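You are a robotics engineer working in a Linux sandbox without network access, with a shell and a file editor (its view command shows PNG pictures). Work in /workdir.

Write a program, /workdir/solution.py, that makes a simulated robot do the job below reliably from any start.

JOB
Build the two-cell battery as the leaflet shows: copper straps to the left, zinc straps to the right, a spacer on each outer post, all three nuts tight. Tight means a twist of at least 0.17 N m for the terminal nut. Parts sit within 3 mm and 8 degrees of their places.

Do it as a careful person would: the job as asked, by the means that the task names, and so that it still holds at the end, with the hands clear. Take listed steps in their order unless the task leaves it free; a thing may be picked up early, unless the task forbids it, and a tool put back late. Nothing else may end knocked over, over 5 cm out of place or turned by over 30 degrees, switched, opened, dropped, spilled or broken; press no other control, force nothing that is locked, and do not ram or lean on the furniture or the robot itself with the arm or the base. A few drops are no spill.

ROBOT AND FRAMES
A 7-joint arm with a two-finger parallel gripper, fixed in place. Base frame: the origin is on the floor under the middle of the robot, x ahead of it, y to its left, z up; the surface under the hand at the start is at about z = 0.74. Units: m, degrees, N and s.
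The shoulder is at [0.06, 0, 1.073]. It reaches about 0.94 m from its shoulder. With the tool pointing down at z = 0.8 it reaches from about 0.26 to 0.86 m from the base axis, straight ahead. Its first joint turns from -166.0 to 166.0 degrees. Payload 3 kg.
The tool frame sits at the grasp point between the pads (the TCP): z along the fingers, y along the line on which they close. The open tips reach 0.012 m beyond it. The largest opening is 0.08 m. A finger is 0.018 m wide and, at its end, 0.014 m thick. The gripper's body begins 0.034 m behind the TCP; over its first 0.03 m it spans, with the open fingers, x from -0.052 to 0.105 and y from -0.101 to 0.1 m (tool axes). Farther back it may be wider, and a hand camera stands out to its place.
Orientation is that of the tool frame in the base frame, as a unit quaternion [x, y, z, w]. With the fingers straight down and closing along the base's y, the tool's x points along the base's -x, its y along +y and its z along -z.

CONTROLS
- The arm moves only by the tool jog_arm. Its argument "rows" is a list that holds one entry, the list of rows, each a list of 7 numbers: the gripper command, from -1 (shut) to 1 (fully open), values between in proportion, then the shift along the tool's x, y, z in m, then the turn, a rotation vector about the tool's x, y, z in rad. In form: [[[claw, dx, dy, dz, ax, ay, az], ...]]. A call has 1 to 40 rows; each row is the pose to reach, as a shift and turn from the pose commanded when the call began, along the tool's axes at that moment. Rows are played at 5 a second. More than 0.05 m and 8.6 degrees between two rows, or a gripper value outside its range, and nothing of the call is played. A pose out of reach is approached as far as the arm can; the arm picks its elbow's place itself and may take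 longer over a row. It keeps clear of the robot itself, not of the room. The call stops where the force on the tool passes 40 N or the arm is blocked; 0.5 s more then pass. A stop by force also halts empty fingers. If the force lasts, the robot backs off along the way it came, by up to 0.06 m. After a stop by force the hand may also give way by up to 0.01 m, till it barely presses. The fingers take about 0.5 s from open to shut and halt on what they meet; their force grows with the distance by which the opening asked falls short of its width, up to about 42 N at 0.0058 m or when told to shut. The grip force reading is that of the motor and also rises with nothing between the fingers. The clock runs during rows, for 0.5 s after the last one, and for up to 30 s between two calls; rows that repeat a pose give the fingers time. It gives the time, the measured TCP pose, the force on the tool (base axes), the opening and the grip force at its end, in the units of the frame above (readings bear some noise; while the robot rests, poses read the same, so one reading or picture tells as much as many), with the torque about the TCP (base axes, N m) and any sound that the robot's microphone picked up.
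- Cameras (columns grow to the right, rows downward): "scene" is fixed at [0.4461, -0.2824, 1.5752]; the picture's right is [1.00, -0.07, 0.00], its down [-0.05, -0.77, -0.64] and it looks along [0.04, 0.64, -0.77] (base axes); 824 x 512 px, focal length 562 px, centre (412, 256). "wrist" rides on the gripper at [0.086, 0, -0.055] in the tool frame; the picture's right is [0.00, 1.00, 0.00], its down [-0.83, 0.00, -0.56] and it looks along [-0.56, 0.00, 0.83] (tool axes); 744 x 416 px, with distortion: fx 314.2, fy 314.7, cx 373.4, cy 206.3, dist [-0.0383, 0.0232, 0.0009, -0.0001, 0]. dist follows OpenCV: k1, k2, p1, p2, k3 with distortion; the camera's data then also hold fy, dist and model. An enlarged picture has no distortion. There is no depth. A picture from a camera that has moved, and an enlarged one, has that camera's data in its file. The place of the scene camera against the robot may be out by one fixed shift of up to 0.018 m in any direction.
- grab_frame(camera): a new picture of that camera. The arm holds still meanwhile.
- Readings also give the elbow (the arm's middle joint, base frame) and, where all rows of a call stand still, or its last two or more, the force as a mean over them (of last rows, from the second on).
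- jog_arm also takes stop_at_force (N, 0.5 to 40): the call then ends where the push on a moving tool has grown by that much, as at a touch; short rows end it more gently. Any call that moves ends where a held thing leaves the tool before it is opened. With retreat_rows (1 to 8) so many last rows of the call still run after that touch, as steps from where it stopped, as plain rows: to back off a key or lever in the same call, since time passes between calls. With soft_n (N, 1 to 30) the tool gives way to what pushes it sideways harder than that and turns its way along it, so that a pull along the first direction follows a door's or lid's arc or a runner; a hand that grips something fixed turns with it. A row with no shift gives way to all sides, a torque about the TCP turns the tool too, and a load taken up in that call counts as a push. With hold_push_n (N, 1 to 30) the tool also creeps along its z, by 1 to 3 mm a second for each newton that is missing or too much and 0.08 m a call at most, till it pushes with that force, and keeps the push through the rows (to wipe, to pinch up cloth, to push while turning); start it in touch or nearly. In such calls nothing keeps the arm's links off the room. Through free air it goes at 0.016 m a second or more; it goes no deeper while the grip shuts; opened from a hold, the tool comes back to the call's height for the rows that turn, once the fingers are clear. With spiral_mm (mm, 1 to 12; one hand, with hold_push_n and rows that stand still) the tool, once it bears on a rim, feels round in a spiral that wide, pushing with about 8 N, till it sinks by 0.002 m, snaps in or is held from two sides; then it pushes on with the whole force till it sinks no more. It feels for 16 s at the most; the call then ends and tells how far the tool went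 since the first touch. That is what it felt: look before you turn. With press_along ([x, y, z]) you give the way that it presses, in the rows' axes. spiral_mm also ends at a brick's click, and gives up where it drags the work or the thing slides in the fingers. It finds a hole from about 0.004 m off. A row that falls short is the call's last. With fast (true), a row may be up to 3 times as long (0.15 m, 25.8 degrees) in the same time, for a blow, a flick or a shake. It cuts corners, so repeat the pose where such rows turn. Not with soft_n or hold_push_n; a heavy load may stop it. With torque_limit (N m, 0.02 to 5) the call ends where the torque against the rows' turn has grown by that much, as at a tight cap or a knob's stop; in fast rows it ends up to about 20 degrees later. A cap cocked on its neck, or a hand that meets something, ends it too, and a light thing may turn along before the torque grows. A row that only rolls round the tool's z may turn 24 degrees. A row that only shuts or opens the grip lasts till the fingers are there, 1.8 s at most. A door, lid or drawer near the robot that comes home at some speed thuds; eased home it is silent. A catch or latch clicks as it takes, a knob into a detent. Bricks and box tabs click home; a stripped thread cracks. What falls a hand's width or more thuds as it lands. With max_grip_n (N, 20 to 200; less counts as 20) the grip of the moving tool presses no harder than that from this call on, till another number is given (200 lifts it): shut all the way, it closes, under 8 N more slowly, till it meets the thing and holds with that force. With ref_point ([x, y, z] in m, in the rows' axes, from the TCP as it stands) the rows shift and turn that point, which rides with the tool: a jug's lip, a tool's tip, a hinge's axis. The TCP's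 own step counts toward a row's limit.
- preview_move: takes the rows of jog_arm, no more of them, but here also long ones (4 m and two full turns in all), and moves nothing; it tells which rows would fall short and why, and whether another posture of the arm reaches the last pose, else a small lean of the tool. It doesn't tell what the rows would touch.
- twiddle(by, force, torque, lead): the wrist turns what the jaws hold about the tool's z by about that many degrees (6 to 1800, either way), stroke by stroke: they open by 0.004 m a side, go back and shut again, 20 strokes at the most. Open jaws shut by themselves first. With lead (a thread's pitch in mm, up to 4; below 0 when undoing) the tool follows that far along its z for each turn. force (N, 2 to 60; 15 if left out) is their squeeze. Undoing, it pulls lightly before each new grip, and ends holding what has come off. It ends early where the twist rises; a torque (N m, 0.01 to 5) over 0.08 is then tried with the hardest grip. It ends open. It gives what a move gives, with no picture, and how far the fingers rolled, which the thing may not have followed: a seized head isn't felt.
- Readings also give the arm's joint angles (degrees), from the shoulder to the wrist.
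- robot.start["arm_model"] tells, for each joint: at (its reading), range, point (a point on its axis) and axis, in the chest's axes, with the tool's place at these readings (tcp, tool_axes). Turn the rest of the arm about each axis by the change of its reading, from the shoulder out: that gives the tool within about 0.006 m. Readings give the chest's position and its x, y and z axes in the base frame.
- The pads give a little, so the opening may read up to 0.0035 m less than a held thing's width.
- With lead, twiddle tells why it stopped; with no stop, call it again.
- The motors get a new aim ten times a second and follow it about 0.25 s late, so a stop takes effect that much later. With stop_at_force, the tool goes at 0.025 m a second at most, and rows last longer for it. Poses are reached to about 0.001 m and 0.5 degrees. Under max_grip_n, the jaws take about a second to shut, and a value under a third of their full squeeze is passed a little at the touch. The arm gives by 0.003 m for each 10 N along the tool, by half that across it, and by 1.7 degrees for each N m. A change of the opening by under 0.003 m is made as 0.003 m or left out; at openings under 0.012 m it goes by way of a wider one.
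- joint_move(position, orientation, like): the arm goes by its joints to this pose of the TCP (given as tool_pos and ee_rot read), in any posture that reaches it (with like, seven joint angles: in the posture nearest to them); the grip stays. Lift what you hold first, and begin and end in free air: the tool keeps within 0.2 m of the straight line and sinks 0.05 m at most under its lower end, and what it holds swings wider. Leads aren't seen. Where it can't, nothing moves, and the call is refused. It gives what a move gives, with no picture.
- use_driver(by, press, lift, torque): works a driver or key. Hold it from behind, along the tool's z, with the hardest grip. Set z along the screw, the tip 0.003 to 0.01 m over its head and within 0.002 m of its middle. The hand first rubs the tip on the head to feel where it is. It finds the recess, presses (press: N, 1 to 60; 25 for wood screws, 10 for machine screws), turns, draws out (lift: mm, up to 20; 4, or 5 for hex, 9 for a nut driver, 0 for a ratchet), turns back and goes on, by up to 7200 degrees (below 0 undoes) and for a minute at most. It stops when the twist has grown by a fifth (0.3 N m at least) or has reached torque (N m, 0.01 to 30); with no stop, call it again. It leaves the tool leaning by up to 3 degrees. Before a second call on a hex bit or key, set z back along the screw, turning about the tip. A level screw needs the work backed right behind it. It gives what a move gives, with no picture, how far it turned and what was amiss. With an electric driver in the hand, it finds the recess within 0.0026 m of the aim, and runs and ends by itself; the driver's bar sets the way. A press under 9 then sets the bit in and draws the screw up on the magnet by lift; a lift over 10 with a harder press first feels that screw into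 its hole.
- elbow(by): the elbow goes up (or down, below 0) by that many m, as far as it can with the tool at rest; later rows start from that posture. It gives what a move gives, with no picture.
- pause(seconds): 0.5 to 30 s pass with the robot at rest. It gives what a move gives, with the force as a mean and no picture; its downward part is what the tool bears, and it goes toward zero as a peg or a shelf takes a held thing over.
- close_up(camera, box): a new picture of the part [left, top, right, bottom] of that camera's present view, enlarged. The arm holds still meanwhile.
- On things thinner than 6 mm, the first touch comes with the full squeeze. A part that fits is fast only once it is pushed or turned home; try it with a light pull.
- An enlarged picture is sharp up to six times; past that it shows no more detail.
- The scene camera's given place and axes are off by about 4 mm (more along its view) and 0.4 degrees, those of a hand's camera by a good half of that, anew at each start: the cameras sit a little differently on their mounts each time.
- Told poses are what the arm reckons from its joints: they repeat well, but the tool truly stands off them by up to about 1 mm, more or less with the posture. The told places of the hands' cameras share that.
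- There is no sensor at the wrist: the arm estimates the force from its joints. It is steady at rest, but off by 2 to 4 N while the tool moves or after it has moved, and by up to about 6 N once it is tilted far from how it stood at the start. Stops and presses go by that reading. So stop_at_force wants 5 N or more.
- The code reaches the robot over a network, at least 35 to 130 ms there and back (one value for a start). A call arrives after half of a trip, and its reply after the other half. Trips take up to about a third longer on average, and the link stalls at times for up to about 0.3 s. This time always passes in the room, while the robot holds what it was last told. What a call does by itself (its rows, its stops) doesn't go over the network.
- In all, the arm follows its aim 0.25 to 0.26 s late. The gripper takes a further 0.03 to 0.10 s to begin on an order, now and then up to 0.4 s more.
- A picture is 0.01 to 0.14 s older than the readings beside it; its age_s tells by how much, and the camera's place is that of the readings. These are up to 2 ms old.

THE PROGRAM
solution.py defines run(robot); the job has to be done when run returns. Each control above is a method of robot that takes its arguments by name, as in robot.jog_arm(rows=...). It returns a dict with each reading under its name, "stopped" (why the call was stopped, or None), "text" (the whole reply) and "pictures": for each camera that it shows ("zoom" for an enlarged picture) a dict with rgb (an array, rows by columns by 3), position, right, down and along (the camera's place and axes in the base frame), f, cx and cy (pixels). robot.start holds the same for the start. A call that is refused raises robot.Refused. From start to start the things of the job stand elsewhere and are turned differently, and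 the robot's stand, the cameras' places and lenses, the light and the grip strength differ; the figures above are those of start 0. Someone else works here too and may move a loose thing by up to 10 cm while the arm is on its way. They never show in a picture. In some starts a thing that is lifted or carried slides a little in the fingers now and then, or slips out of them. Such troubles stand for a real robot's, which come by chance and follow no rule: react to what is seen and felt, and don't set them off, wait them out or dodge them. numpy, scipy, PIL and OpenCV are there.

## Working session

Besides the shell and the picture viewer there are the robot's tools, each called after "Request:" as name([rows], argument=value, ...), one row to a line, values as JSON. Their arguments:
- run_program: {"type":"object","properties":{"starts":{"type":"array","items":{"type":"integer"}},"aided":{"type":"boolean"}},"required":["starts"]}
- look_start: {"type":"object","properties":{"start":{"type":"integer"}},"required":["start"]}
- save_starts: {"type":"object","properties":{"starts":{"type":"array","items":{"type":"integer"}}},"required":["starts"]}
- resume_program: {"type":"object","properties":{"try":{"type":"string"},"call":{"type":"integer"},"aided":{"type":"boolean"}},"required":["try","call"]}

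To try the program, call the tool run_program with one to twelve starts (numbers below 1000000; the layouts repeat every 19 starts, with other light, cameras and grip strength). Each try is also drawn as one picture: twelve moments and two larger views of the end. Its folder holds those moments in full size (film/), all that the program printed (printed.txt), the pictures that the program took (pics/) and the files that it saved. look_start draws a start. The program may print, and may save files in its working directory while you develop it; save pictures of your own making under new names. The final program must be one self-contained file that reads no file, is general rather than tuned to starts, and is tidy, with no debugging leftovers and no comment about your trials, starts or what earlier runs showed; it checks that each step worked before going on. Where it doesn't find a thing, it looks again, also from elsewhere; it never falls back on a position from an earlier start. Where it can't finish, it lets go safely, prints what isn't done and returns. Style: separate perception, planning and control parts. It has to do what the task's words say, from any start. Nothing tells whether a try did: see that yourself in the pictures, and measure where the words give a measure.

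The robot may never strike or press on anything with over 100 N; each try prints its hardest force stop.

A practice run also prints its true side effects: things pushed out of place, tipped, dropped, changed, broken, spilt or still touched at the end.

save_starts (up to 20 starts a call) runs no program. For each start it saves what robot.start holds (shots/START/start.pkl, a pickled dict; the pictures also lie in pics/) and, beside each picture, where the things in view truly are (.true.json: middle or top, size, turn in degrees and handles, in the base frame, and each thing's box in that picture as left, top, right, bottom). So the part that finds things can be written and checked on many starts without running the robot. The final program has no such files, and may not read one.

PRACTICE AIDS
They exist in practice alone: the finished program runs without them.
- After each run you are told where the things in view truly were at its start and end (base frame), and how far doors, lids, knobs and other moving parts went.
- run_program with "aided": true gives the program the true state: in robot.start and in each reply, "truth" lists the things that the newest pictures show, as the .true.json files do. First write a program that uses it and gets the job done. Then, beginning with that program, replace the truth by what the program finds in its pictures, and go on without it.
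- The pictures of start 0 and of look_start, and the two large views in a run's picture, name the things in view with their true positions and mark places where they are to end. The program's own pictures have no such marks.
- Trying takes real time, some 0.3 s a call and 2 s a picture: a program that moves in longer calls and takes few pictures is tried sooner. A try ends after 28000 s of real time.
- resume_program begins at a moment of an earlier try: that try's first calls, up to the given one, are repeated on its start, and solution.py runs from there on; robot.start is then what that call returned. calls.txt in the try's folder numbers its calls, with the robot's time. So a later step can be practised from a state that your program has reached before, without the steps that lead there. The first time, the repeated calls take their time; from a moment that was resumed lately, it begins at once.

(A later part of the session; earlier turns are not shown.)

View /tmp/m.png

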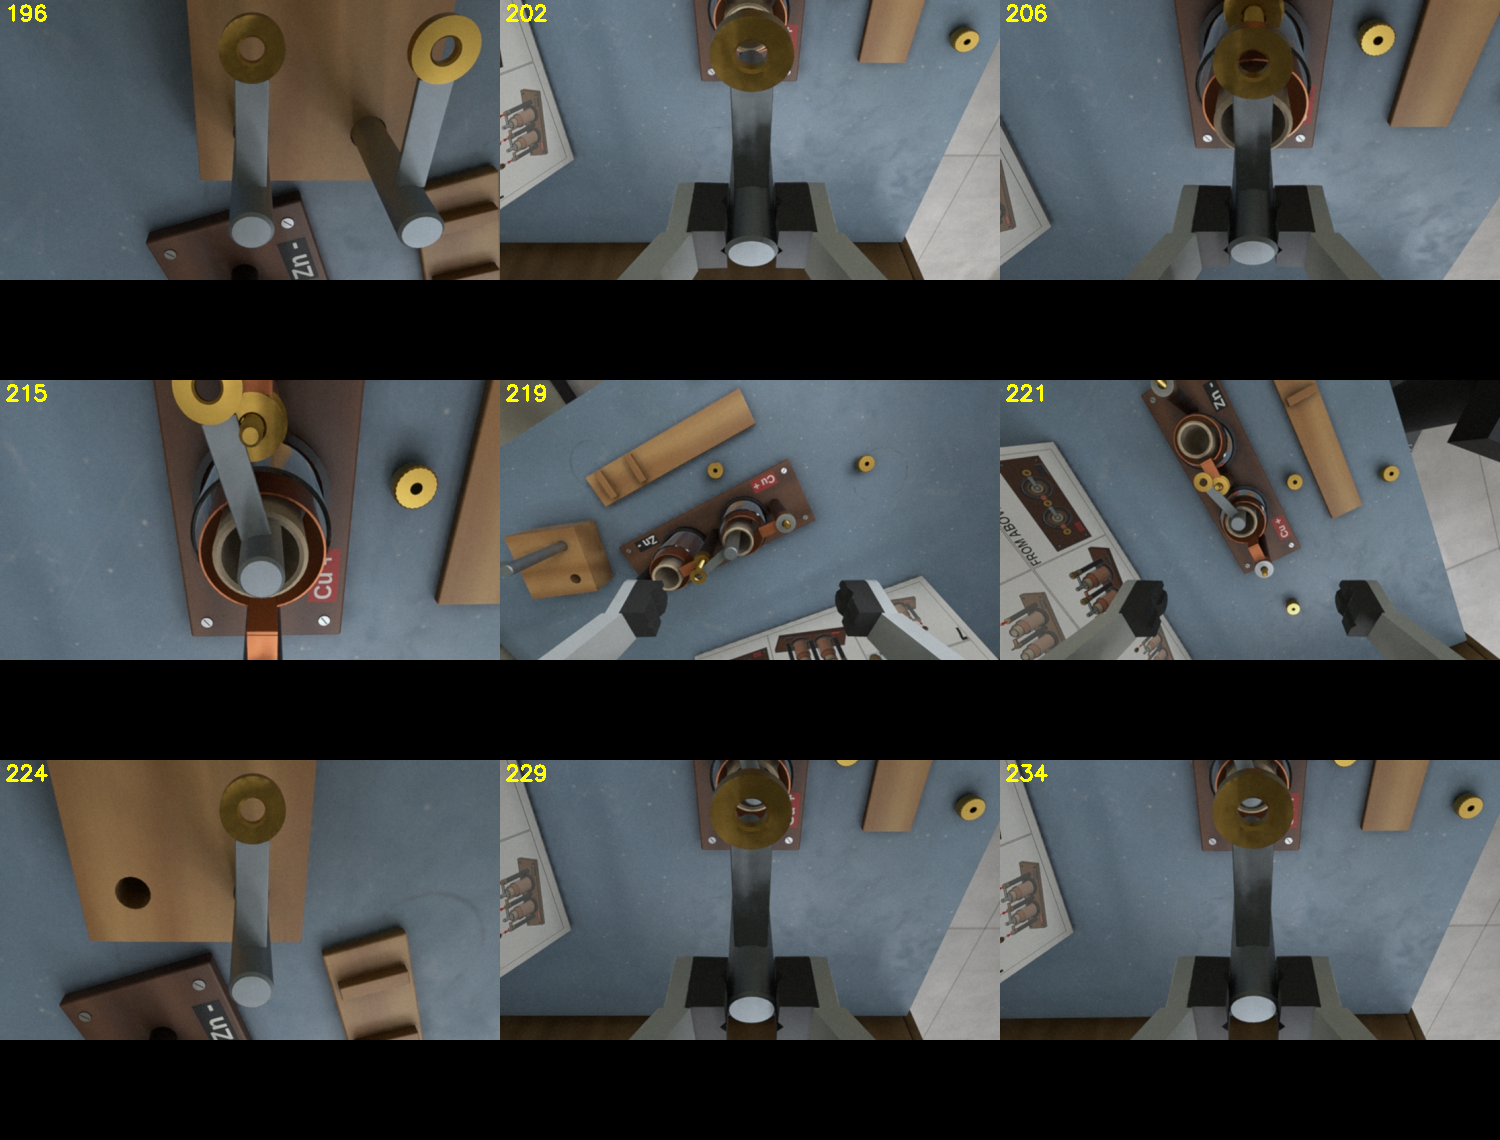

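```bash
cd /workdir && cat dev/stub.py; cat dev/src/50_arm.py
```

```text
import sys; sys.path.insert(0,'/workdir/dev')
import harness, main
harness.DROP={}
harness.MOCK=None
def run(robot): harness.run(main,robot)
# ======================================================================================
# Control: the arm and its camera
# ======================================================================================

TOUCH, GRIP, WRENCH_GRIP, FIRM_GRIP = 8.0, 22.0, 32.0, 60.0
OUT_OF_REACH = "the pose is out of reach"


class Setback(Exception):
    """A step went wrong in a way that a new look and another try may mend."""


class Stuck(Exception):
    """The job cannot go on."""


def paced(leg, stride):
    """Poses along a leg, a row apart, that start and end gently."""
    distance, angle = separation(leg[:-1], leg[1:])
    effort = np.r_[0.0, np.cumsum(np.maximum(distance / stride, angle / 7.0) + 1e-9)]
    if effort[-1] < 0.002:
        return leg[:0]
    count = int(np.ceil(effort[-1]))
    pace = np.ones(1) if effort[-1] < 0.3 else np.r_[0.3, 0.7, np.ones(count - 1), 0.7, 0.3]
    marks = np.minimum(np.cumsum(pace) / pace.sum(), 1.0) * effort[-1]
    place = np.column_stack([np.interp(marks, effort, leg[:, k, 3]) for k in range(3)])
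    return pose(place, Slerp(effort, Rotation.from_matrix(leg[:, :3, :3]))(marks).as_matrix())


class Arm:
    """Moves the tool through poses in the base frame, and takes pictures.

    Tool is the measured pose and load the held part, in the tool's frame. Aim stands for the
    commanded pose; it is drawn toward the measured one, so that errors do not add up.
    """

    def __init__(self, robot):
        self.robot = robot
        self.camera = Camera()
        self.leans = False
        self.note(robot.start)
        self.aim = self.tool
        self.opening = WIDEST
        self.load = None
        lens = robot.start["pictures"]["wrist"]
        self.lens = lens["f"], np.array([lens["cx"], lens["cy"]])
        self.picture_size = np.array(lens["rgb"].shape[1::-1])

    def note(self, reply):
        self.tool = pose(reply["tool_pos"], Rotation.from_quat(reply["ee_rot"]).as_matrix())
        self.width = reply["width"]
        self.wrist = reply["joint angles"][-1]
        self.squeeze = reply["grip_force"]
        leant, self.leans = self.leans, "leant on" in reply["text"]
        return reply["stopped"] or ("the arm touched something" if self.leans > leant else "")

    def rows(self, poses):
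        relative = invert(self.aim) @ poses
        claw = np.full(len(poses), np.clip(2.0 * self.opening / WIDEST - 1.0, -1.0, 1.0))
        turns = Rotation.from_matrix(relative[:, :3, :3]).as_rotvec()
        return [np.column_stack([claw, relative[:, :3, 3], turns]).tolist()]

    def holding(self, place, lift=0.0):
        """The tool's pose that has the load at a place, or that much above it."""
        return shifted(place, lift * UP) @ invert(self.load.pose)

    def has_lowered(self, place):
        return self.tool[2, 3] - self.holding(place)[2, 3] < 0.0025

    def play(self, poses, **options):
        """Plays poses as rows. Gives the reason if the arm stopped on the way."""
        while len(poses):
            count = np.argmax(np.r_[separation(self.aim, poses[:40])[1] > 120.0, True])
            batch, poses, width = poses[:count], poses[count:], self.width
            stopped = self.note(self.robot.jog_arm(rows=self.rows(batch), **options))
            distance, angle = separation(self.tool, batch[-1])
            astray = distance > 0.002 or angle > 1.5
            self.aim = self.tool if stopped or astray else midway(batch[-1], self.tool)
            if self.load and ("left the tool" in stopped or self.width < 0.001):
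                self.load = None
                raise Setback("the part slipped out of the fingers")
            if self.load and abs(self.width - width) > 0.003:
                raise Setback("the part has turned in the fingers")
            if stopped or distance > 0.01 or angle > 5.0:
                return stopped or OUT_OF_REACH
        return None

    def move(self, goal, stride=0.03, **options):
        return self.play(paced(np.array([self.aim, goal]), stride), **options)

    def feel(self, goal):
        """Moves slowly, and stops at a touch."""
        return self.move(goal, stride=0.005, stop_at_force=TOUCH)

    def creep(self, goal):
        """Moves so slowly that a touch stays light."""
        return self.move(goal, stride=0.001, stop_at_force=TOUCH)

    def hover(self, goal):
        """Trims the pose till the tool is at the goal as nearly as it can be."""
        for _ in range(2):
            distance, angle = separation(self.tool, goal)
            if distance + 0.0005 * angle > 0.0006:
                self.play(np.r_[paced(np.array([self.aim, goal]), 0.01), goal[None]])

    def grope(self):
        """Presses the load down lightly, and feels round for the way in."""
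        self.play(np.array([self.aim] * 10), hold_push_n=5.0, spiral_mm=3.0,
                  press_along=(-UP @ self.aim[:3, :3]).tolist())
        self.aim = self.tool

    def follow(self, legs):
        if not legs:
            return OUT_OF_REACH
        up, across, down = legs
        return self.play(np.r_[paced(up, 0.02), paced(across, 0.035), paced(down, 0.025)])

    def swing(self, goal):
        """Goes straight to a pose high up, and rolls the wrist the way that it can go."""
        shares = np.linspace(0.0, 1.0, 20)
        self.play(paced(blend(self.aim, goal, shares, shares), 0.04))

    def unwind(self):
        """Rises and goes back to the first posture, which frees a wrist that has rolled over.

        Till then, such a wrist can only rise with the tool in line with the forearm.
        """
        start = self.robot.start
        if self.move(at_height(self.aim, max(self.aim[2, 3], SHOULDER[2] + 0.05))):
            ahead, yaw = azimuth(self.aim[:3, 3]), swing_and_yaw(self.aim)[1]
            self.swing(pose(SHOULDER + 0.55 * heading(ahead) + 0.05 * UP,
                            turn(heading(ahead - 90.0), 55.0) @ hand_rotation(yaw)))
        if self.tool[2, 3] > CARRY_Z + 0.15:
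            with suppress(self.robot.Refused):
                self.note(self.robot.joint_move(
                    position=start["tool_pos"], orientation=start["ee_rot"],
                    like=start["joint angles"]))
                self.aim = self.tool

    def open(self, opening):
        self.opening, self.load = opening, None
        self.play(self.aim[None])

    def shut(self, force):
        self.opening = 0.0
        self.play(self.aim[None], max_grip_n=force)

    def twiddle(self, angle, torque):
        """Runs a nut along its thread. Tells whether the twist rose to the torque."""
        lead = float(1000 * np.sign(angle) * THREAD_LEAD)
        stopped = self.note(self.robot.twiddle(by=angle, force=15.0, torque=torque, lead=lead))
        self.aim = self.tool
        self.open(openings(NUT)[1])
        return "twist" in stopped

    def wrench(self):
        """Turns a nut on with a hard grip, till the fingers slide round it.

        A weaker hand slides sooner and gains less with each stroke, so it takes more of them.
        """
        rolls = self.aim @ pose(rotation=turn(UP, steps(0.0, 200.0, 8.0)))
        for done in itertools.count(1):
            self.shut(WRENCH_GRIP)
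            strokes = 5 if self.squeeze > WRENCH_GRIP - 2.0 else 12
            stopped = self.play(rolls)
            self.open(openings(NUT)[1])
            if stopped or self.play(rolls[::-1]):
                raise Setback("the hand met something while it turned the nut")
            if done >= strokes:
                return

    def wind_to(self, wrist):
        """Rolls the tool till the last joint has that angle."""
        rolls = pose(rotation=turn(UP, np.linspace(0.0, wrist - self.wrist, 9)))
        self.play(paced(self.aim @ rolls, 0.01))

    def look(self, points=None):
        """A picture that is enlarged to hold the given points, or else the whole view."""
        low, high = np.zeros(2), self.picture_size
        if points is not None:
            local = apply(invert(self.tool @ CAMERA_MOUNT), points)
            uv = local[:, :2] / np.maximum(local[:, 2:], 0.01) * self.lens[0] + self.lens[1]
            uv = np.clip(uv, 0, self.picture_size)
            size = np.clip(np.ptp(uv, axis=0) + 40, self.picture_size / 6, self.picture_size)
            low = np.clip((uv.min(axis=0) + uv.max(axis=0) - size) / 2, 0, high - size)
            high = low + size
        reply = self.robot.close_up(camera="wrist", box=[float(v) for v in (*low, *high)])
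        corners = [grid(*zip(np.add(box.low, -0.0007), np.add(box.high, 0.0007)))
                   for box in fingers(self.width, self.width)]
        return View(reply["pictures"]["zoom"], self.camera, [apply(self.tool, c) for c in corners])
```

```bash
cd /workdir && cat dev/src/35_search.py
```

```text
# ======================================================================================
# Perception: finding the table and the things on it
# ======================================================================================

def blue_pixels(view):
    blueness = cv2.GaussianBlur(view.tint[..., 1] - view.tint[..., 0], (0, 0), 2.0)
    return (blueness > np.percentile(blueness, 90) - 0.11) & np.isinf(view.cover)


def find_table(views):
    """The rectangle round the blue table top, as an empty scene. None if there is none."""
    cell = 0.005
    ticks = np.arange(-1.3, 1.3, cell)
    floor = grid(ticks, ticks, [TABLE_Z])
    blue = np.zeros(len(floor), bool)
    for view in views:
        uv, depth = view.project(floor)
        index, shown = view.cells(uv, depth)
        blue |= shown & (depth > 0.05) & blue_pixels(view).ravel()[index]
    mask = cv2.morphologyEx(blue.reshape(len(ticks), -1).astype(np.uint8), cv2.MORPH_OPEN,
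                            np.ones((3, 3), np.uint8))
    count, labels, stats, _ = cv2.connectedComponentsWithStats(
        cv2.dilate(mask, np.ones((19, 19), np.uint8)))
    if count < 2:
        return None
    top = floor[((labels == 1 + stats[1:, cv2.CC_STAT_AREA].argmax()) & (mask > 0)).ravel()]
    middle, size, angle = cv2.minAreaRect(top[:, :2].astype(np.float32))
    middle = np.r_[middle, 0.0]
    quarters = round((bearing(middle) - angle) / 90.0)
    size, angle = np.roll(size, quarters) + cell, angle + 90.0 * quarters
    return Scene(pose(middle - heading(angle) * size[0] / 2, turn(UP, angle)), size)


def in_pieces(function, poses, size=2000):
    return np.concatenate([function(poses[k:k + size]) for k in range(0, len(poses), size)])


def colour_match(cores, poses, views):
    """For a stack of poses: how much the views show each material at its points."""
    total, weight = np.zeros(len(poses)), np.zeros(len(poses))
    for view in views:
        relative = (invert(view.pose) @ poses).astype(np.float32)
        for material in [material for material in cores if material in TINTS]:
            index, shown = view.cells(*view.pixels(apply(relative, cores[material])))
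            total += (view.likeness(material).ravel()[index] * shown).mean(axis=1)
            weight += shown.mean(axis=1)
    return total / 255 / (weight + 0.3)


def edge_match(shape, poses, views, tolerance, most=60):
    """For a stack of poses: how well the views show the shape's edges near there."""
    edges = shape.coarse_edges[::1 + len(shape.coarse_edges) // most].astype(np.float32)
    total, weight = np.zeros(len(poses)), np.zeros(len(poses))
    for view in views:
        uv, depth = view.project(apply(poses, shape.middle))
        margin = view.f * shape.size / depth
        near = (np.abs(uv - view.centre) < view.centre.max() + margin[:, None]).all(axis=1)
        if not near.any():
            continue
        relative = (invert(view.pose) @ poses[near]).astype(np.float32)
        eye = -np.einsum("nji,nj->ni", relative[:, :3, :3], relative[:, :3, 3])
        facing = np.any([eye @ edges[:, k].T > (edges[:, k] * edges[:, 0]).sum(axis=1)
                         for k in (2, 3)], axis=0)
        sides = shape.body.outline(eye, 6 * shape.step).astype(np.float32)
        points = np.concatenate([apply(relative, edges[:, 0]), apply(relative, sides)], axis=1)
        tangents = np.concatenate([edges[:, 1], np.tile(np.float32(UP), (sides.shape[1], 1))])
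        t = tangents @ np.swapaxes(relative[:, :3, :3], 1, 2)
        du, dv = (t[..., k] * points[..., 2] - t[..., 2] * points[..., k] for k in (0, 1))
        direction = np.rint(np.arctan2(du, -dv) * (DIRECTIONS / np.pi)).astype(int) % DIRECTIONS
        index, shown = view.cells(*view.pixels(points))
        facing = np.hstack([facing, np.ones(sides.shape[:2], bool)])
        spread = tolerance * view.f / np.median(depth[near])
        found = view.edge_map(2 if spread < 3.2 else 5)[direction, index]
        count = np.maximum(facing.sum(axis=1), 1)
        total[near] += (found * (shown & facing)).sum(axis=1) / count
        weight[near] += (shown & facing).sum(axis=1) / count
    return total / 255 / (weight + 0.5)


def clashes(shape, poses, scene):
    """Which poses would put the shape's body inside a thing that is already known."""
    core = shape.cores[shape.body.material]
    inside = np.zeros((len(poses), len(core)), bool)
    for other, place in scene.besides():
        near = np.linalg.norm(apply(poses, shape.middle) - apply(place, other.middle),
                              axis=1) < shape.size + other.size
        nests = getattr(other.body, "bore", 0.0) > getattr(shape.body, "radius", 1.0)
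        if near.any() and not nests:
            inside[near] |= other.distance(apply(invert(place) @ poses[near], core)) < 0.0005
    return inside.mean(axis=1) > 0.45


def distinct(shape, poses, scores, count, apart):
    """Indices of the best poses that differ by some distance, two at most for one place."""
    marks = [shape.middle, 2 * shape.middle] + ([] if shape.round else [shape.size * EX])
    marks, chosen, scores = apply(poses, np.array(marks)), [], scores.copy()
    while len(chosen) < count and scores.max() > 0:
        chosen.append(scores.argmax())
        gaps = np.linalg.norm(marks - marks[chosen[-1]], axis=2)
        same_place = gaps[:, 0] < apart
        scores[same_place if same_place[chosen].sum() > 1 else gaps.max(axis=1) < apart] = 0
    return chosen


def colour_at(piece, points, views):
    """How much the views show the piece's material round each of the points."""
    total, seen = np.zeros(len(points)), np.full(len(points), 0.3)
    share = 0.6 if piece.material in TINTS else 1.3
    breadth = share * np.median(np.ptp(piece.hull(0.01), axis=0))
    for view in views:
        uv, depth = view.project(points)
        index, shown = view.cells(uv, depth)
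        if shown.any():
            blur = 1 + int(breadth * view.f / np.median(depth[shown]))
            total += cv2.blur(view.likeness(piece.material), (blur, blur)).ravel()[index] * shown
            seen += shown
    return total / 255 / seen


def resting_poses(shape, stance, spots, views, tolerance, most):
    """Batches of poses of a shape that rests in the stance, turned any way, on likely spots."""
    turns = np.arange(0.0, 360.0, np.degrees(min(1.6 * tolerance / shape.size, 0.8)))
    rotations = turn(UP, [0.0] if shape.round and abs(stance[2, 2]) > 0.99 else turns) @ stance
    mark = shape.pieces[shape.mark]
    places = spots - UP * ((shape.hull - mark.middle) @ stance[2]).min()
    likely = colour_at(mark, places, views)
    best = np.argsort(-likely)[:most // len(rotations)]
    places = places[best[likely[best] > (0.08 if mark.material in TINTS else 0.0)]]
    for first in range(0, len(places), 1000):
        batch = places[first:first + 1000, None] - rotations @ mark.middle
        yield pose(batch, rotations).reshape(-1, 4, 4)


def guesses(shape, stances, spots, views, scene, tolerance, count):
    """The most likely rough poses of a shape."""
    def first_look(T):
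        if shape is JAR:
            return edge_match(shape, T, views, tolerance, most=24)
        return colour_match(shape.cores, T, views)

    poses, scores = np.zeros((0, 4, 4)), np.zeros(0)
    most = (300000 if shape is JAR else 100000) // len(stances)
    for stance in stances:
        for more in resting_poses(shape, stance, spots, views, tolerance, most):
            poses, scores = np.r_[poses, more], np.r_[scores, in_pieces(first_look, more)]
            best = np.argsort(-scores)[:15000]
            poses, scores = poses[best], scores[best]
    poses = poses[~clashes(shape, poses, scene)][:5000]
    if not len(poses):
        return []
    scores = in_pieces(lambda T: edge_match(shape, T, views, tolerance, most=100)
                       * (0.3 + colour_match(shape.cores, T, views)), poses)
    return poses[distinct(shape, poses, scores, count, 0.5 * shape.size)]


def find_leaflet(views, scene):
    """The leaflet faces the robot and leans back. Its white margin borders on the table."""
    half, stance = LEAFLET.body.high[1], turn(EY, LEAFLET_LEAN)
    across, up = np.linspace(-half + 0.01, half - 0.01, 8), np.linspace(0.02, 0.14, 3)
    margin = np.r_[grid([0.0], across, [0.007]), grid([0.0], [0.007 - half, half - 0.007], up)]
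    border = np.r_[grid([0.0], across, [-0.012]),
                   grid([0.0], [-0.012 - half, half + 0.012], [0.02])]
    depth, play = scene.table_size / [1, 2] - [0.0, half]
    places = grid(np.arange(0.2, depth, 0.008), np.arange(-play, play, 0.008), [TABLE_Z])
    poses = scene.table @ pose(places[:, None], turn(UP, np.arange(-30.0, 31.0, 2.0)) @ stance)
    poses = poses.reshape(-1, 4, 4)
    scores = in_pieces(lambda T: colour_match({"paper": margin}, T, views)
                       * colour_match({"table": border}, T, views), poses)
    if scores.max() < 0.2:
        return None
    return Thing(LEAFLET, poses[scores.argmax()])


def upright(T, pivot):
    """The pose stood upright by the least turn about a point of the thing."""
    axis = unit(np.cross(T[:3, 2], UP))
    R = turn(axis, lean(T)) @ T[:3, :3]
    return pose(apply(T, pivot) - R @ pivot, R)


def end_for_end(shape, T):
    return T @ pose(2 * shape.middle, turn(EX, 180.0))


def best_views(shape, T, views, count):
    """The views that show the most of a thing, and largest."""
    def worth(view):
        uv, depth = view.project(apply(T, shape.hull[::7]))
        return view.cells(uv, depth)[1].mean() ** 2 * view.f / np.median(depth)
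    return sorted(views, key=worth, reverse=True)[:count]


def locate(shape, guess, views, others, error=0.003):
    """Refines a rough pose. A thing counts as level unless a leaning pose fits clearly better."""
    views = best_views(shape, guess, views, 4)
    yaw = np.degrees(error / shape.size) if not shape.round else 0.01
    level = Fit(guess)
    if lean(guess) < 30:
        standing, floor = upright(guess, shape.middle), TABLE_Z + SOCKET_FLOOR * (shape is ROD)
        if standing[2, 3] < floor + 0.004:
            standing = at_height(standing, floor)
        level = fit_shape(shape, standing, views, (error, error, 0.0005, 0.1, 0.1, yaw), 3 * error,
                          others=others)
        if shape not in PARTS:
            return level
    tilt = np.degrees(min(error / shape.size, 0.2))
    free = fit_shape(shape, guess, views, (error, error, 0.003, tilt, tilt, tilt), 3 * error,
                     others=others)
    sunk = max(TABLE_Z - 0.001 - apply(free.pose, shape.hull)[:, 2].min(), 0.0)
    return free if free.quality > level.quality + 0.05 + 30.0 * sunk else level


def shows_end(shape, T, view):
    """Whether a view shows the face at one end of a part, at more than a grazing angle."""
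    eye = apply(invert(T), view.eye) - shape.middle
    return abs(eye[2]) - shape.middle[2] > 0.07 * np.linalg.norm(eye)


def right_way_up(shape, fit, views, others, bias=1.0):
    """Turns a fit end for end, if the views speak for that more than bias times as much."""
    flipped = locate(shape, end_for_end(shape, fit.pose), views, others)
    return flipped if flipped.evidence > bias * max(fit.evidence, 20.0) else fit


def locate_held(shape, tool, hold, view, others):
    """Refines a part's pose in the fingers. It can slide and turn, but only along the pads."""
    fits = []
    for shift, angle, afresh in ((0.002, 4.0, True), (0.005, 12.0, True), (0.002, 12.0, False)):
        guess = tool @ hold if afresh else fits[-1].pose
        slack = (shift, 0.0005, 1.3 * shift, 0.7, angle, 1.5 * angle)
        fits.append(fit_shape(shape, guess, [view], slack, 4 * shift, tool[:3, :3], others,
                              pivot=invert(hold)[:3, 3]))
        if fits[-1].quality > 0.62:
            break
    return max(fits, key=lambda fit: fit.quality)


def locate_post(post, view, others):
    """How far a post shows off its place, across the line of sight."""
    tip = apply(post, STUD_TOP * UP)
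    sight = unit(tip - view.eye)
    level = unit(np.cross(UP, sight))
    frame = np.column_stack([level, np.cross(sight, level), sight])
    fit = fit_shape(POST, post, [view], (0.001, 0.001, 1e-5, 0.01, 0.01, 0.01), 0.003, frame,
                    others, pivot=STUD_TOP * UP)
    return apply(fit.pose, STUD_TOP * UP) - tip if fit.quality > FAIR else np.zeros(3)


def lying_stances(shape, tilt=90.0):
    """The two ways for a part to lie on its side; a lug then rests on the table too."""
    if shape.round:
        return turn(EY, [tilt, -tilt])
    roll = np.degrees(np.arccos((shape.body.radius - shape.lug.radius) / STRAP_REACH))
    return turn(EY, tilt) @ turn(UP, [roll, -roll])


def fallen_stances(shape):
    """How a part may come to rest in the open after a fall."""
    if shape.round:
        return turn(EY, {SPACER: [0.0], NUT: [0.0, 25.0, 90.0, 180.0]}.get(shape, [0, 90, 180]))
    rolls = turn(UP, np.arange(0.0, 360.0, 45.0))
    return np.concatenate([turn(EY, [0.0, 150.0, 180.0]), lying_stances(shape),
                           turn(EY, 90.0) @ rolls])


def leaning_stances(shape):
    """How a part may come to rest against another thing."""
    if shape.round:
        tilts = np.array([20.0, 40.0, 58.0, 75.0])
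        return turn(EY, tilts if shape is SPACER else np.r_[tilts, 180.0 - tilts])
    rolls = turn(UP, np.arange(0.0, 360.0, 45.0))
    return np.concatenate([turn(EY, tilt) @ rolls for tilt in (30.0, 60.0, 75.0, 115.0, 150.0)])


def table_spots(scene, step):
    """Points on the table's top, but for those under the leaflet."""
    depth, half = scene.table_size / [1, 2]
    spots = apply(scene.table, grid(steps(0.0, depth, step), steps(-half, half, step), [TABLE_Z]))
    leaflet = Ground(replace(scene, things=scene.all(LEAFLET)), walls=TABLE_Z)
    return spots[leaflet.height(spots, 2) < TABLE_Z + 0.002]


def search(shape, views, scene, near=None, anyhow=False, count=5):
    """Fits of the shape to the views, the best first. Near is a point and a radius."""
    tolerance = 0.003 if shape in PARTS else 0.007
    spots = table_spots(scene, 1.4 * tolerance)
    if near:
        spots = spots[span(spots, near[0]) < near[1]]
    supports = Ground(scene, [t for t in scene.things if t.shape not in (BASE, BOARD, BLOCK)])
    raised = np.column_stack([spots[:, :2], supports.height(spots, 2 if shape is ROD else 0)])
    anywhere = np.r_[spots, raised[np.abs(raised[:, 2] - TABLE_Z - 0.025) < 0.02]]
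    usual = {NUT: anywhere, SPACER: anywhere, ROD: spots + SOCKET_FLOOR * UP}.get(shape, spots)
    chances = [(turn(EY, [0.0, 25.0, 90.0] if shape is NUT else [0.0]), usual)]
    if anyhow and shape is JAR:
        views = [unexplained(view, scene) for view in views]
    if anyhow and shape in PARTS:
        gaps = [other.distance(apply(invert(T), anywhere)) for other, T in scene.besides()]
        chances += [(fallen_stances(shape), anywhere),
                    (leaning_stances(shape), anywhere[np.min(gaps, axis=0) < 1.3 * shape.size])]
    rough = [T for stances, places in chances
             for T in guesses(shape, stances, places, views, scene, tolerance, count)]
    fits = [locate(shape, T, views, scene.besides(), tolerance) for T in rough]
    fits = [right_way_up(shape, fit, views, scene.besides())
            if shape in (JAR, POT, NUT) and lean(fit.pose) > 30.0 else fit
            for fit in fits if fit.quality > FAIR and fit.seen > 0.5]
    return sorted(fits, key=lambda fit: -fit.quality * (
        1.0 + colour_match(shape.cores, fit.pose[None], views)[0]))
```

```bash
cd /workdir && cat > solution.py <<'E'
import sys; sys.path.insert(0,'/workdir/dev')
import harness, main
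harness.DROP={}
harness.MOCK=['none']
main.TRIES=4
def run(robot): harness.run(main,robot)
E
cat dev/src/25_scene.py
```

```text
# ======================================================================================
# What is known of the scene
# ======================================================================================

@dataclass(eq=False)
class Thing:
    shape: Shape
    pose: np.ndarray
    settled: bool = False


@dataclass
class Scene:
    """The table's origin is the middle of its near edge, and its x points away.

    Sockets are the poses in the block from which rods have been drawn. Barred are tool poses
    that the arm has failed to get to.
    """
    table: np.ndarray
    table_size: np.ndarray
    things: list = field(default_factory=list)
    sockets: list = field(default_factory=list)
    barred: list = field(default_factory=list)

    def all(self, shape):
        return [thing for thing in self.things if thing.shape is shape]

    def loose(self, shape):
        return [thing for thing in self.all(shape) if not thing.settled]

    def take(self, part):
        self.things.remove(part)
        if part.shape is ROD and lean(part.pose) < 10.0 and part.pose[2, 3] < TABLE_Z + 0.012:
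            self.sockets.append(upright(part.pose, SOCKET.depth * UP))

    def free_sockets(self):
        rods = [rod.pose[:3, 3] for rod in self.all(ROD)]
        return [T for T in self.sockets if all(span(T[:3, 3], rod) > 0.01 for rod in rods)]

    def overhang(self, points):
        """How far points lie beyond the table's sides or its far edge."""
        local = apply(invert(self.table), points)
        return np.maximum(local[..., 0] - self.table_size[0],
                          np.abs(local[..., 1]) - self.table_size[1] / 2)

    def besides(self, *left_out):
        return [(t.shape, t.pose) for t in self.things if t not in left_out]


class Ground:
    """Height map of the table and what stands on it, widened by several margins.

    Whatever clears the map can also be lifted straight up. Beyond the table there may
    be walls, except on the robot's side.
    """
    CELL, WALL = 0.002, 2.0
    MARGINS = np.array([0.002, 0.004, 0.008, 0.014, 0.022], np.float32)

    def __init__(self, scene, without=(), walls=WALL):
        self.barred = scene.barred
        self.frame = invert(scene.table @ pose((-0.2, -0.7, 0.0)))
        heights = np.full((int(1.2 / self.CELL), int(1.4 / self.CELL)), walls, np.float32)
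        self.shape = heights.shape
        depth, half = scene.table_size / [1, 2]
        heights[:round((0.2 + depth) / self.CELL),
                round((0.7 - half) / self.CELL):round((0.7 + half) / self.CELL)] = TABLE_Z
        heights[:round(0.17 / self.CELL)] = TABLE_Z
        for thing in scene.things:
            if thing not in without:
                points = apply(thing.pose, thing.shape.skin)
                np.maximum.at(heights.ravel(), self.cells(points), points[:, 2])
        discs = [cv2.getStructuringElement(cv2.MORPH_ELLIPSE, (2 * round(m / self.CELL) + 1,) * 2)
                 for m in self.MARGINS]
        self.maps = np.stack([cv2.dilate(heights, disc).ravel() for disc in discs], axis=1)

    def cells(self, points):
        frame = self.frame.astype(points.dtype)
        xy = (points[..., :2] @ frame[:2, :2].T + frame[:2, 3]) / self.CELL
        row, column = (np.clip(xy[..., k].astype(np.int32), 0, self.shape[k] - 1) for k in (0, 1))
        return row * self.shape[1] + column

    def height(self, points, level=0):
        return self.maps[self.cells(points), level]

    def headroom(self, T, points, walls=True):
        """For each pose and margin, the least height of the points over the map."""
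        room = [np.zeros((0, len(self.MARGINS)))]
        for first in range(0, len(T), 128):
            placed = apply(T[first:first + 128].astype(np.float32), points)
            heights = self.maps[self.cells(placed)]
            if not walls:
                heights[heights == self.WALL] = TABLE_Z
            room.append((placed[..., 2:] - heights).min(axis=1))
        return np.concatenate(room)
```

Request:
run_program(starts=[174,173], aided=true)

```text
start 174: the program ran to its end; ended at 544 s after 239 calls; force stops 0; side effects: none; picture: runs/032_start174/film.png
truly, at the start (base frame, m): battery jar middle [0.228, 0.441, 0.769], turned 70.0 degrees; copper sleeve middle [0.596, 0.441, 0.785], turned 63.0 degrees; porous pot middle [0.562, 0.049, 0.781], turned 75.0 degrees; zinc rod middle [0.576, 0.16, 0.797], turned -64.0 degrees; spacer washer middle [0.433, 0.25, 0.758], turned -45.0 degrees; battery jar middle [0.166, 0.515, 0.769], turned 24.0 degrees; copper sleeve middle [0.371, 0.656, 0.785], turned -17.0 degrees; porous pot middle [0.727, 0.302, 0.781], turned 131.0 degrees; zinc rod middle [0.622, 0.182, 0.797], turned -64.0 degrees; spacer washer middle [0.469, 0.214, 0.758], turned -45.0 degrees; terminal nut middle [0.329, 0.553, 0.747], turned -36.0 degrees; terminal nut middle [0.277, 0.303, 0.747], turned -47.0 degrees; terminal nut middle [0.402, 0.356, 0.747], turned 13.0 degrees; rod block middle [0.598, 0.172, 0.76], turned -64.0 degrees; parts board middle [0.398, 0.285, 0.748], turned -45.0 degrees
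truly, at the end (base frame, m): battery jar middle [0.529, 0.345, 0.781], turned 115.0 degrees; copper sleeve middle [0.446, 0.428, 0.801], turned -46.0 degrees; porous pot middle [0.459, 0.417, 0.797], turned 170.0 degrees; zinc rod middle [0.548, 0.327, 0.813], turned -45.0 degrees; spacer washer middle [0.423, 0.451, 0.848], turned -23.0 degrees; battery jar middle [0.459, 0.416, 0.781], turned 9.0 degrees; copper sleeve middle [0.517, 0.357, 0.801], turned -45.0 degrees; porous pot middle [0.528, 0.346, 0.797], turned -169.0 degrees; zinc rod middle [0.477, 0.397, 0.813], turned -45.0 degrees; spacer washer middle [0.564, 0.31, 0.844], turned 2.0 degrees; terminal nut middle [0.423, 0.451, 0.863], turned -24.0 degrees; terminal nut middle [0.494, 0.38, 0.863], turned -32.0 degrees; terminal nut middle [0.564, 0.31, 0.863], turned 104.0 degrees; rod block middle [0.598, 0.172, 0.76], turned -64.0 degrees; parts board middle [0.398, 0.285, 0.748], turned -45.0 degrees; leaflet middle [0.673, 0.628, 0.873], turned -49.0 degrees
truly, parts that move: lab balance side door slides from 0 (shut) to 108 (open) mm: 0 at the start, 0 to 0 on the way, 0 at the end
The battery is built and its three nuts are tight.
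real 666 cpu 87 s 381 MB sim 543.9

start 173: the program ran to its end; ended at 550 s after 252 calls; force stops 0; side effects: none; picture: runs/032_start173/film.png
truly, at the start (base frame, m): battery jar middle [0.191, 0.472, 0.769], turned 12.0 degrees; copper sleeve middle [0.402, 0.591, 0.785], turned -10.0 degrees; porous pot middle [0.525, 0.171, 0.781], turned 120.0 degrees; zinc rod middle [0.699, 0.228, 0.797], turned -46.0 degrees; spacer washer middle [0.474, 0.137, 0.758], turned -45.0 degrees; battery jar middle [0.276, 0.224, 0.769], turned -133.0 degrees; copper sleeve middle [0.264, 0.375, 0.785], turned 36.0 degrees; porous pot middle [0.579, 0.078, 0.781], turned -73.0 degrees; zinc rod middle [0.737, 0.264, 0.797], turned -46.0 degrees; spacer washer middle [0.509, 0.102, 0.758], turned -45.0 degrees; terminal nut middle [0.351, 0.327, 0.747], turned -33.0 degrees; terminal nut middle [0.298, 0.287, 0.747], turned -140.0 degrees; terminal nut middle [0.371, 0.135, 0.747], turned -72.0 degrees; safety spectacles middle [-0.04, 0.609, 0.924], turned -55.0 degrees; 20 g calibration weight middle [0.127, 0.693, 0.916], turned -45.0 degrees; weight tray middle [0.113, 0.707, 0.907], turned -45.0 degrees
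truly, at the end (base frame, m): battery jar middle [0.564, 0.239, 0.781], turned -2.0 degrees; copper sleeve middle [0.552, 0.251, 0.801], turned -45.0 degrees; porous pot middle [0.494, 0.311, 0.797], turned -161.0 degrees; zinc rod middle [0.512, 0.291, 0.813], turned -45.0 degrees; spacer washer middle [0.6, 0.204, 0.844], turned -30.0 degrees; battery jar middle [0.493, 0.31, 0.781], turned -118.0 degrees; copper sleeve middle [0.481, 0.323, 0.801], turned -45.0 degrees; porous pot middle [0.564, 0.239, 0.797], turned 2.0 degrees; zinc rod middle [0.583, 0.221, 0.813], turned -46.0 degrees; spacer washer middle [0.458, 0.346, 0.848], turned 1.0 degrees; terminal nut middle [0.529, 0.275, 0.863], turned 1.0 degrees; terminal nut middle [0.458, 0.345, 0.863], turned -141.0 degrees; terminal nut middle [0.6, 0.204, 0.863], turned -70.0 degrees; rod block middle [0.717, 0.247, 0.76], turned -46.0 degrees; parts board middle [0.438, 0.172, 0.748], turned -45.0 degrees; leaflet middle [0.747, 0.506, 0.873], turned -51.0 degrees
right nut: the fingers missed the part
The battery is built and its three nuts are tight.
real 688 cpu 89 s 378 MB sim 550.2
```

View /workdir/runs/031_start174/pics/206_zoom.png

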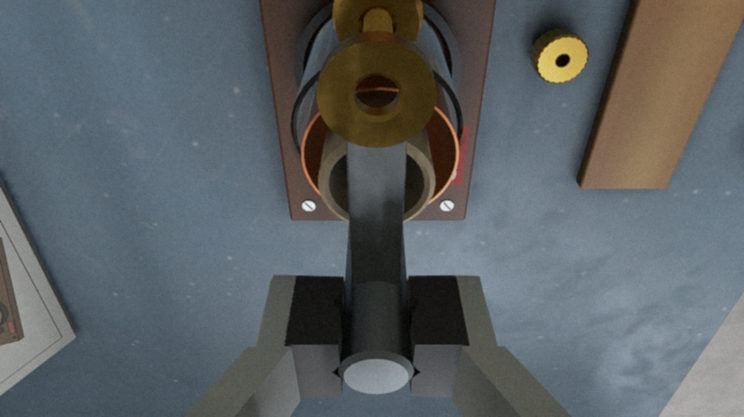

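```bash
cd /workdir; cat runs/031_start174/pics/206_zoom.json; echo; grep -n -A22 "== left zinc rod" runs/032_start174/log.txt | cut -c1-230; cat dev/src/20_shapes.py | sed -n 150,330p
```

```text
{"position": [0.518, 0.3553, 0.945], "right": [-0.7141, -0.7, -0.009], "down": [-0.5883, 0.5931, 0.5496], "along": [-0.3794, 0.3978, -0.8354], "f": 445.9, "cx": 373.9, "cy": 145.8, "age_s": 0.106}
219:== left zinc rod direct cost 0.3 depth 0.0180 off 0.0000 tilt 0/0 roll 95/88 r 0.59 at [0.612 0.206 0.746]  [real 486 cpu 76 s 381 MB]
220-#150 jog n=9  t=377 p=[0.6111, 0.2059, 0.8996] F=[-0.8, 0.3, 0.2] M=-0.16 g=0 w=0.0800 j=[20, 20, 1, 119, 0, 41, -95]  
221-#151 look v038 f=624
222-  locate zinc rod q0.78 s0.84 moved [-0.0 -0.6 0.0] rot [-0.1  0.2 -0.1] lean 0.1 TRUTH d=[0.9 -0.3 1.4] tilt 0 dyaw -0.4
223-#152 jog n=3  t=379 p=[0.6118, 0.2051, 0.8999] F=[-1.4, 0.5, 0.3] M=-0.25 g=0 w=0.0244 j=[20, 20, 1, 119, 0, 41, -95]  
224-#153 jog n=14 {'stop_at_force': 8.0} t=382 p=[0.6119, 0.2053, 0.8448] F=[-0.8, -0.4, 0.7] M=0.00 g=0 w=0.0244 j=[19, 26, 1, 119, -1, 35, -95]  
225-#154 jog n=1 {'max_grip_n': 60.0} t=383 p=[0.612, 0.2053, 0.8448] F=[-0.7, -0.3, 0.9] M=0.00 g=33 w=0.0136 j=[19, 26, 1, 119, -1, 35, -95]  
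226-#155 jog n=21  t=388 p=[0.4585, 0.4163, 0.9797] F=[-0.4, 0.3, -1.4] M=-0.19 g=32 w=0.0136 j=[32, 11, 15, 119, -4, 50, -86]  
227-#156 look v039 f=469
228-  locate_held zinc rod q0.82 s0.67 moved [-0.1 0.0 -0.1] rot [-0.1  0.4  0.1] lean 0.4 TRUTH d=[0.6 -0.3 0.9] tilt 0 dyaw -0.5
229-#157 jog n=2  t=390 p=[0.4581, 0.4162, 0.9791] F=[-1.1, 0.3, -1.7] M=-0.19 g=33 w=0.0136 j=[32, 11, 15, 119, -4, 50, -86]  
230-#158 jog n=2  t=391 p=[0.4588, 0.4167, 0.9786] F=[-0.8, -0.4, -1.3] M=-0.18 g=33 w=0.0136 j=[32, 11, 15, 119, -4, 50, -85]  
231-#159 jog n=21 {'stop_at_force': 8.0} t=396 p=[0.4587, 0.4171, 0.8899] F=[-0.3, 0.9, -0.4] M=-0.06 g=33 w=0.0136 j=[36, 20, 11, 121, -7, 39, -84]  
232-#160 look v040 f=444
233-  locate_held zinc rod q0.79 s0.63 moved [0.0 0.2 0.4] rot [-0.   0.3  0. ] lean 0.1 TRUTH d=[0.2 -0.6 0.7] tilt 1 dyaw -0.5
234-  fit_shape post q0.73 s0.13 moved [-0.2 -0.5 -0.1] rot [ 0. -0. -0.] lean 0.2 
235-#161 jog n=6  t=398 p=[0.4583, 0.4164, 0.8762] F=[-0.1, 0.1, -1.4] M=-0.05 g=33 w=0.0136 j=[36, 21, 10, 122, -8, 37, -83]  
236-#162 jog n=2  t=399 p=[0.4584, 0.4166, 0.8771] F=[0.1, 0.3, -1.4] M=-0.06 g=33 w=0.0136 j=[36, 21, 10, 122, -8, 37, -83]  
237-#163 jog n=22 {'stop_at_force': 8.0} t=404 p=[0.4585, 0.4163, 0.8596] F=[-0.3, -0.2, 3.1] M=-0.07 g=33 w=0.0136 j=[36, 23, 10, 122, -8, 36, -82]  
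238-#164 jog n=1  t=405 p=[0.4582, 0.4161, 0.8584] F=[0.3, 0.5, 1.1] M=-0.07 g=0 w=0.0246 j=[36, 23, 10, 122, -8, 36, -82]  
239-#165 jog n=10 {'stop_at_force': 8.0} t=407 p=[0.458, 0.416, 0.8891] F=[-0.7, 0.9, -0.8] M=-0.27 g=0 w=0.0246 j=[35, 20, 11, 122, -7, 39, -83]  
240-#166 jog n=4  t=409 p=[0.458, 0.4164, 0.9137] F=[-0.4, -0.1, 0.0] M=-0.20 g=0 w=0.0800 j=[35, 17, 12, 121, -6, 42, -84]  
241-#167 look v041 f=628

@dataclass(eq=False)
class Shape:
    """A rigid thing: origin under its axis, z up, x toward its strap if it has one.

    The first piece is the body. Fine edges are sampled at the given step. Mark is the
    index of the piece whose colour is the easiest to spot.
    """
    name: str
    pieces: list
    step: float
    lug: Tube = None
    mark: int = 0

    @property
    def body(self):
        return self.pieces[0]

    @property
    def middle(self):
        return self.body.middle

    @cached_property
    def hull(self):
        return np.concatenate([piece.hull(4 * self.step) for piece in self.pieces])

    @cached_property
    def skin(self):
        return np.concatenate([piece.hull(0.0025) for piece in self.pieces]).astype(np.float32)

    @cached_property
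    def size(self):
        return np.linalg.norm(self.hull - self.middle, axis=1).max()

    @cached_property
    def fine_edges(self):
        return self.edges(self.step)

    @cached_property
    def coarse_edges(self):
        return self.edges(4 * self.step)

    @cached_property
    def cores(self):
        """For each material, points that lie within it."""
        materials = dict.fromkeys(piece.material for piece in self.pieces)
        return {m: np.concatenate([p.core(12 * self.step) for p in self.pieces if p.material == m])
                for m in materials}

    @property
    def round(self):
        return isinstance(self.body, Tube) and not self.lug

    def edges(self, step):
        """The edges of all pieces, but for those that are buried in another piece."""
        rows = []
        for piece in self.pieces:
            edges = piece.edges(step)
            beside = edges[:, 0] + 3e-4 * (edges[:, 2] + edges[:, 3])
            gaps = [other.distance(beside) for other in self.pieces if other is not piece]
            rows.append(edges[np.min(gaps + [np.ones(len(edges))], axis=0) > 0])
        return np.concatenate(rows)

    def blocks(self, start, ray):
        return np.any([piece.blocks(start, ray) for piece in self.pieces], axis=0)

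    def distance(self, p):
        return np.min([piece.distance(p) for piece in self.pieces], axis=0)


def lug_at(top):
    return Tube("brass", 0.009, top - 0.004, top, bore=0.00347, sink=0.0007, x=STRAP_REACH)


TABLE_Z = 0.74
POST_PITCH, STRAP_REACH = 0.100, 0.050
THREAD, THREAD_LEAD = 0.006, 0.001
BASE_TOP, SEAT_TOP, FLANGE_TOP, STUD_TOP = 0.012, 0.0226, 0.102, 0.121

SLEEVE_LUG, ROD_LUG = lug_at(0.090), lug_at(0.090)
JAR = Shape("jar", [Tube("glass", 0.0294, 0.0, 0.058, bore=0.0275, floor=0.004)], 0.002)
SLEEVE = Shape("copper sleeve", [
    Tube("copper", 0.0245, 0.0, 0.070, bore=0.0237),
    Box("copper", (0.0227, -0.006, 0.070), (0.0243, 0.006, 0.0888)),
    Box("copper", (0.0227, -0.006, 0.0872), (0.0420, 0.006, 0.0888)),
    SLEEVE_LUG], 0.0015, lug=SLEEVE_LUG)
POT = Shape("porous pot", [
    Tube("clay", 0.017, 0.0, 0.083, bore=0.0139, floor=0.004, bevel=0.0015, sink=0.0015)], 0.0015)
ROD = Shape("zinc rod", [
    Tube("steel", 0.007, 0.0, 0.105, bevel=0.001),
    Box("steel", (0.006, -0.005, 0.087), (0.042, 0.005, 0.089)),
    ROD_LUG], 0.0012, lug=ROD_LUG, mark=2)
SPACER = Shape("spacer", [Tube("steel", 0.01005, 0.0, 0.004, bore=0.00347, sink=0.0007)], 0.0008)
NUT = Shape("nut", [
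    Tube("brass", 0.01156, 0.004, 0.014, bore=0.0033, bevel=0.001),
    Tube("brass", 0.008, 0.0, 0.004, bore=0.0033)], 0.0008)

PARTS = (JAR, SLEEVE, POT, ROD, SPACER, NUT)

POST_PIECES = [Tube("brass", 0.010, FLANGE_TOP - 0.005, FLANGE_TOP),
               Tube("brass", 0.003, FLANGE_TOP, STUD_TOP, bevel=0.001),
               Tube("black", 0.009, BASE_TOP, FLANGE_TOP - 0.005)]
POST = Shape("post", POST_PIECES, 0.0008)
BASE = Shape("base", [
    Box("dark wood", (-0.1446, -0.0496, 0.0), (0.1446, 0.0496, BASE_TOP)),
    Box("red", (-0.118, -0.045, BASE_TOP), (-0.082, -0.027, BASE_TOP + 0.0002)),
    *[Tube("black", 0.036, BASE_TOP, SEAT_TOP, bore=0.032, x=x) for x in (-0.05, 0.05)],
    *[Tube(t.material, t.radius, t.low, t.high, x=x * POST_PITCH, bevel=t.bevel)
      for t in POST_PIECES for x in (-1, 0, 1)]], 0.002)
BOARD = Shape("parts board", [
    Box("wood", (-0.125, -0.024, 0.0), (0.125, 0.024, 0.008)),
    *[Box("pedestal", (x - 0.005, -0.020, 0.008), (x + 0.005, 0.020, 0.016))
      for x in (0.05, 0.10)]], 0.003)
BLOCK = Shape("rod block", [Box("wood", (-0.05, -0.05, 0.0), (0.05, 0.05, 0.04))], 0.003)
SOCKET_FLOOR = 0.005
LEAFLET = Shape("leaflet", [Box("print", (0.0, -0.21, 0.0), (0.001, 0.21, 0.326))], 0.005)
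LEAFLET_LEAN = 35.6
```

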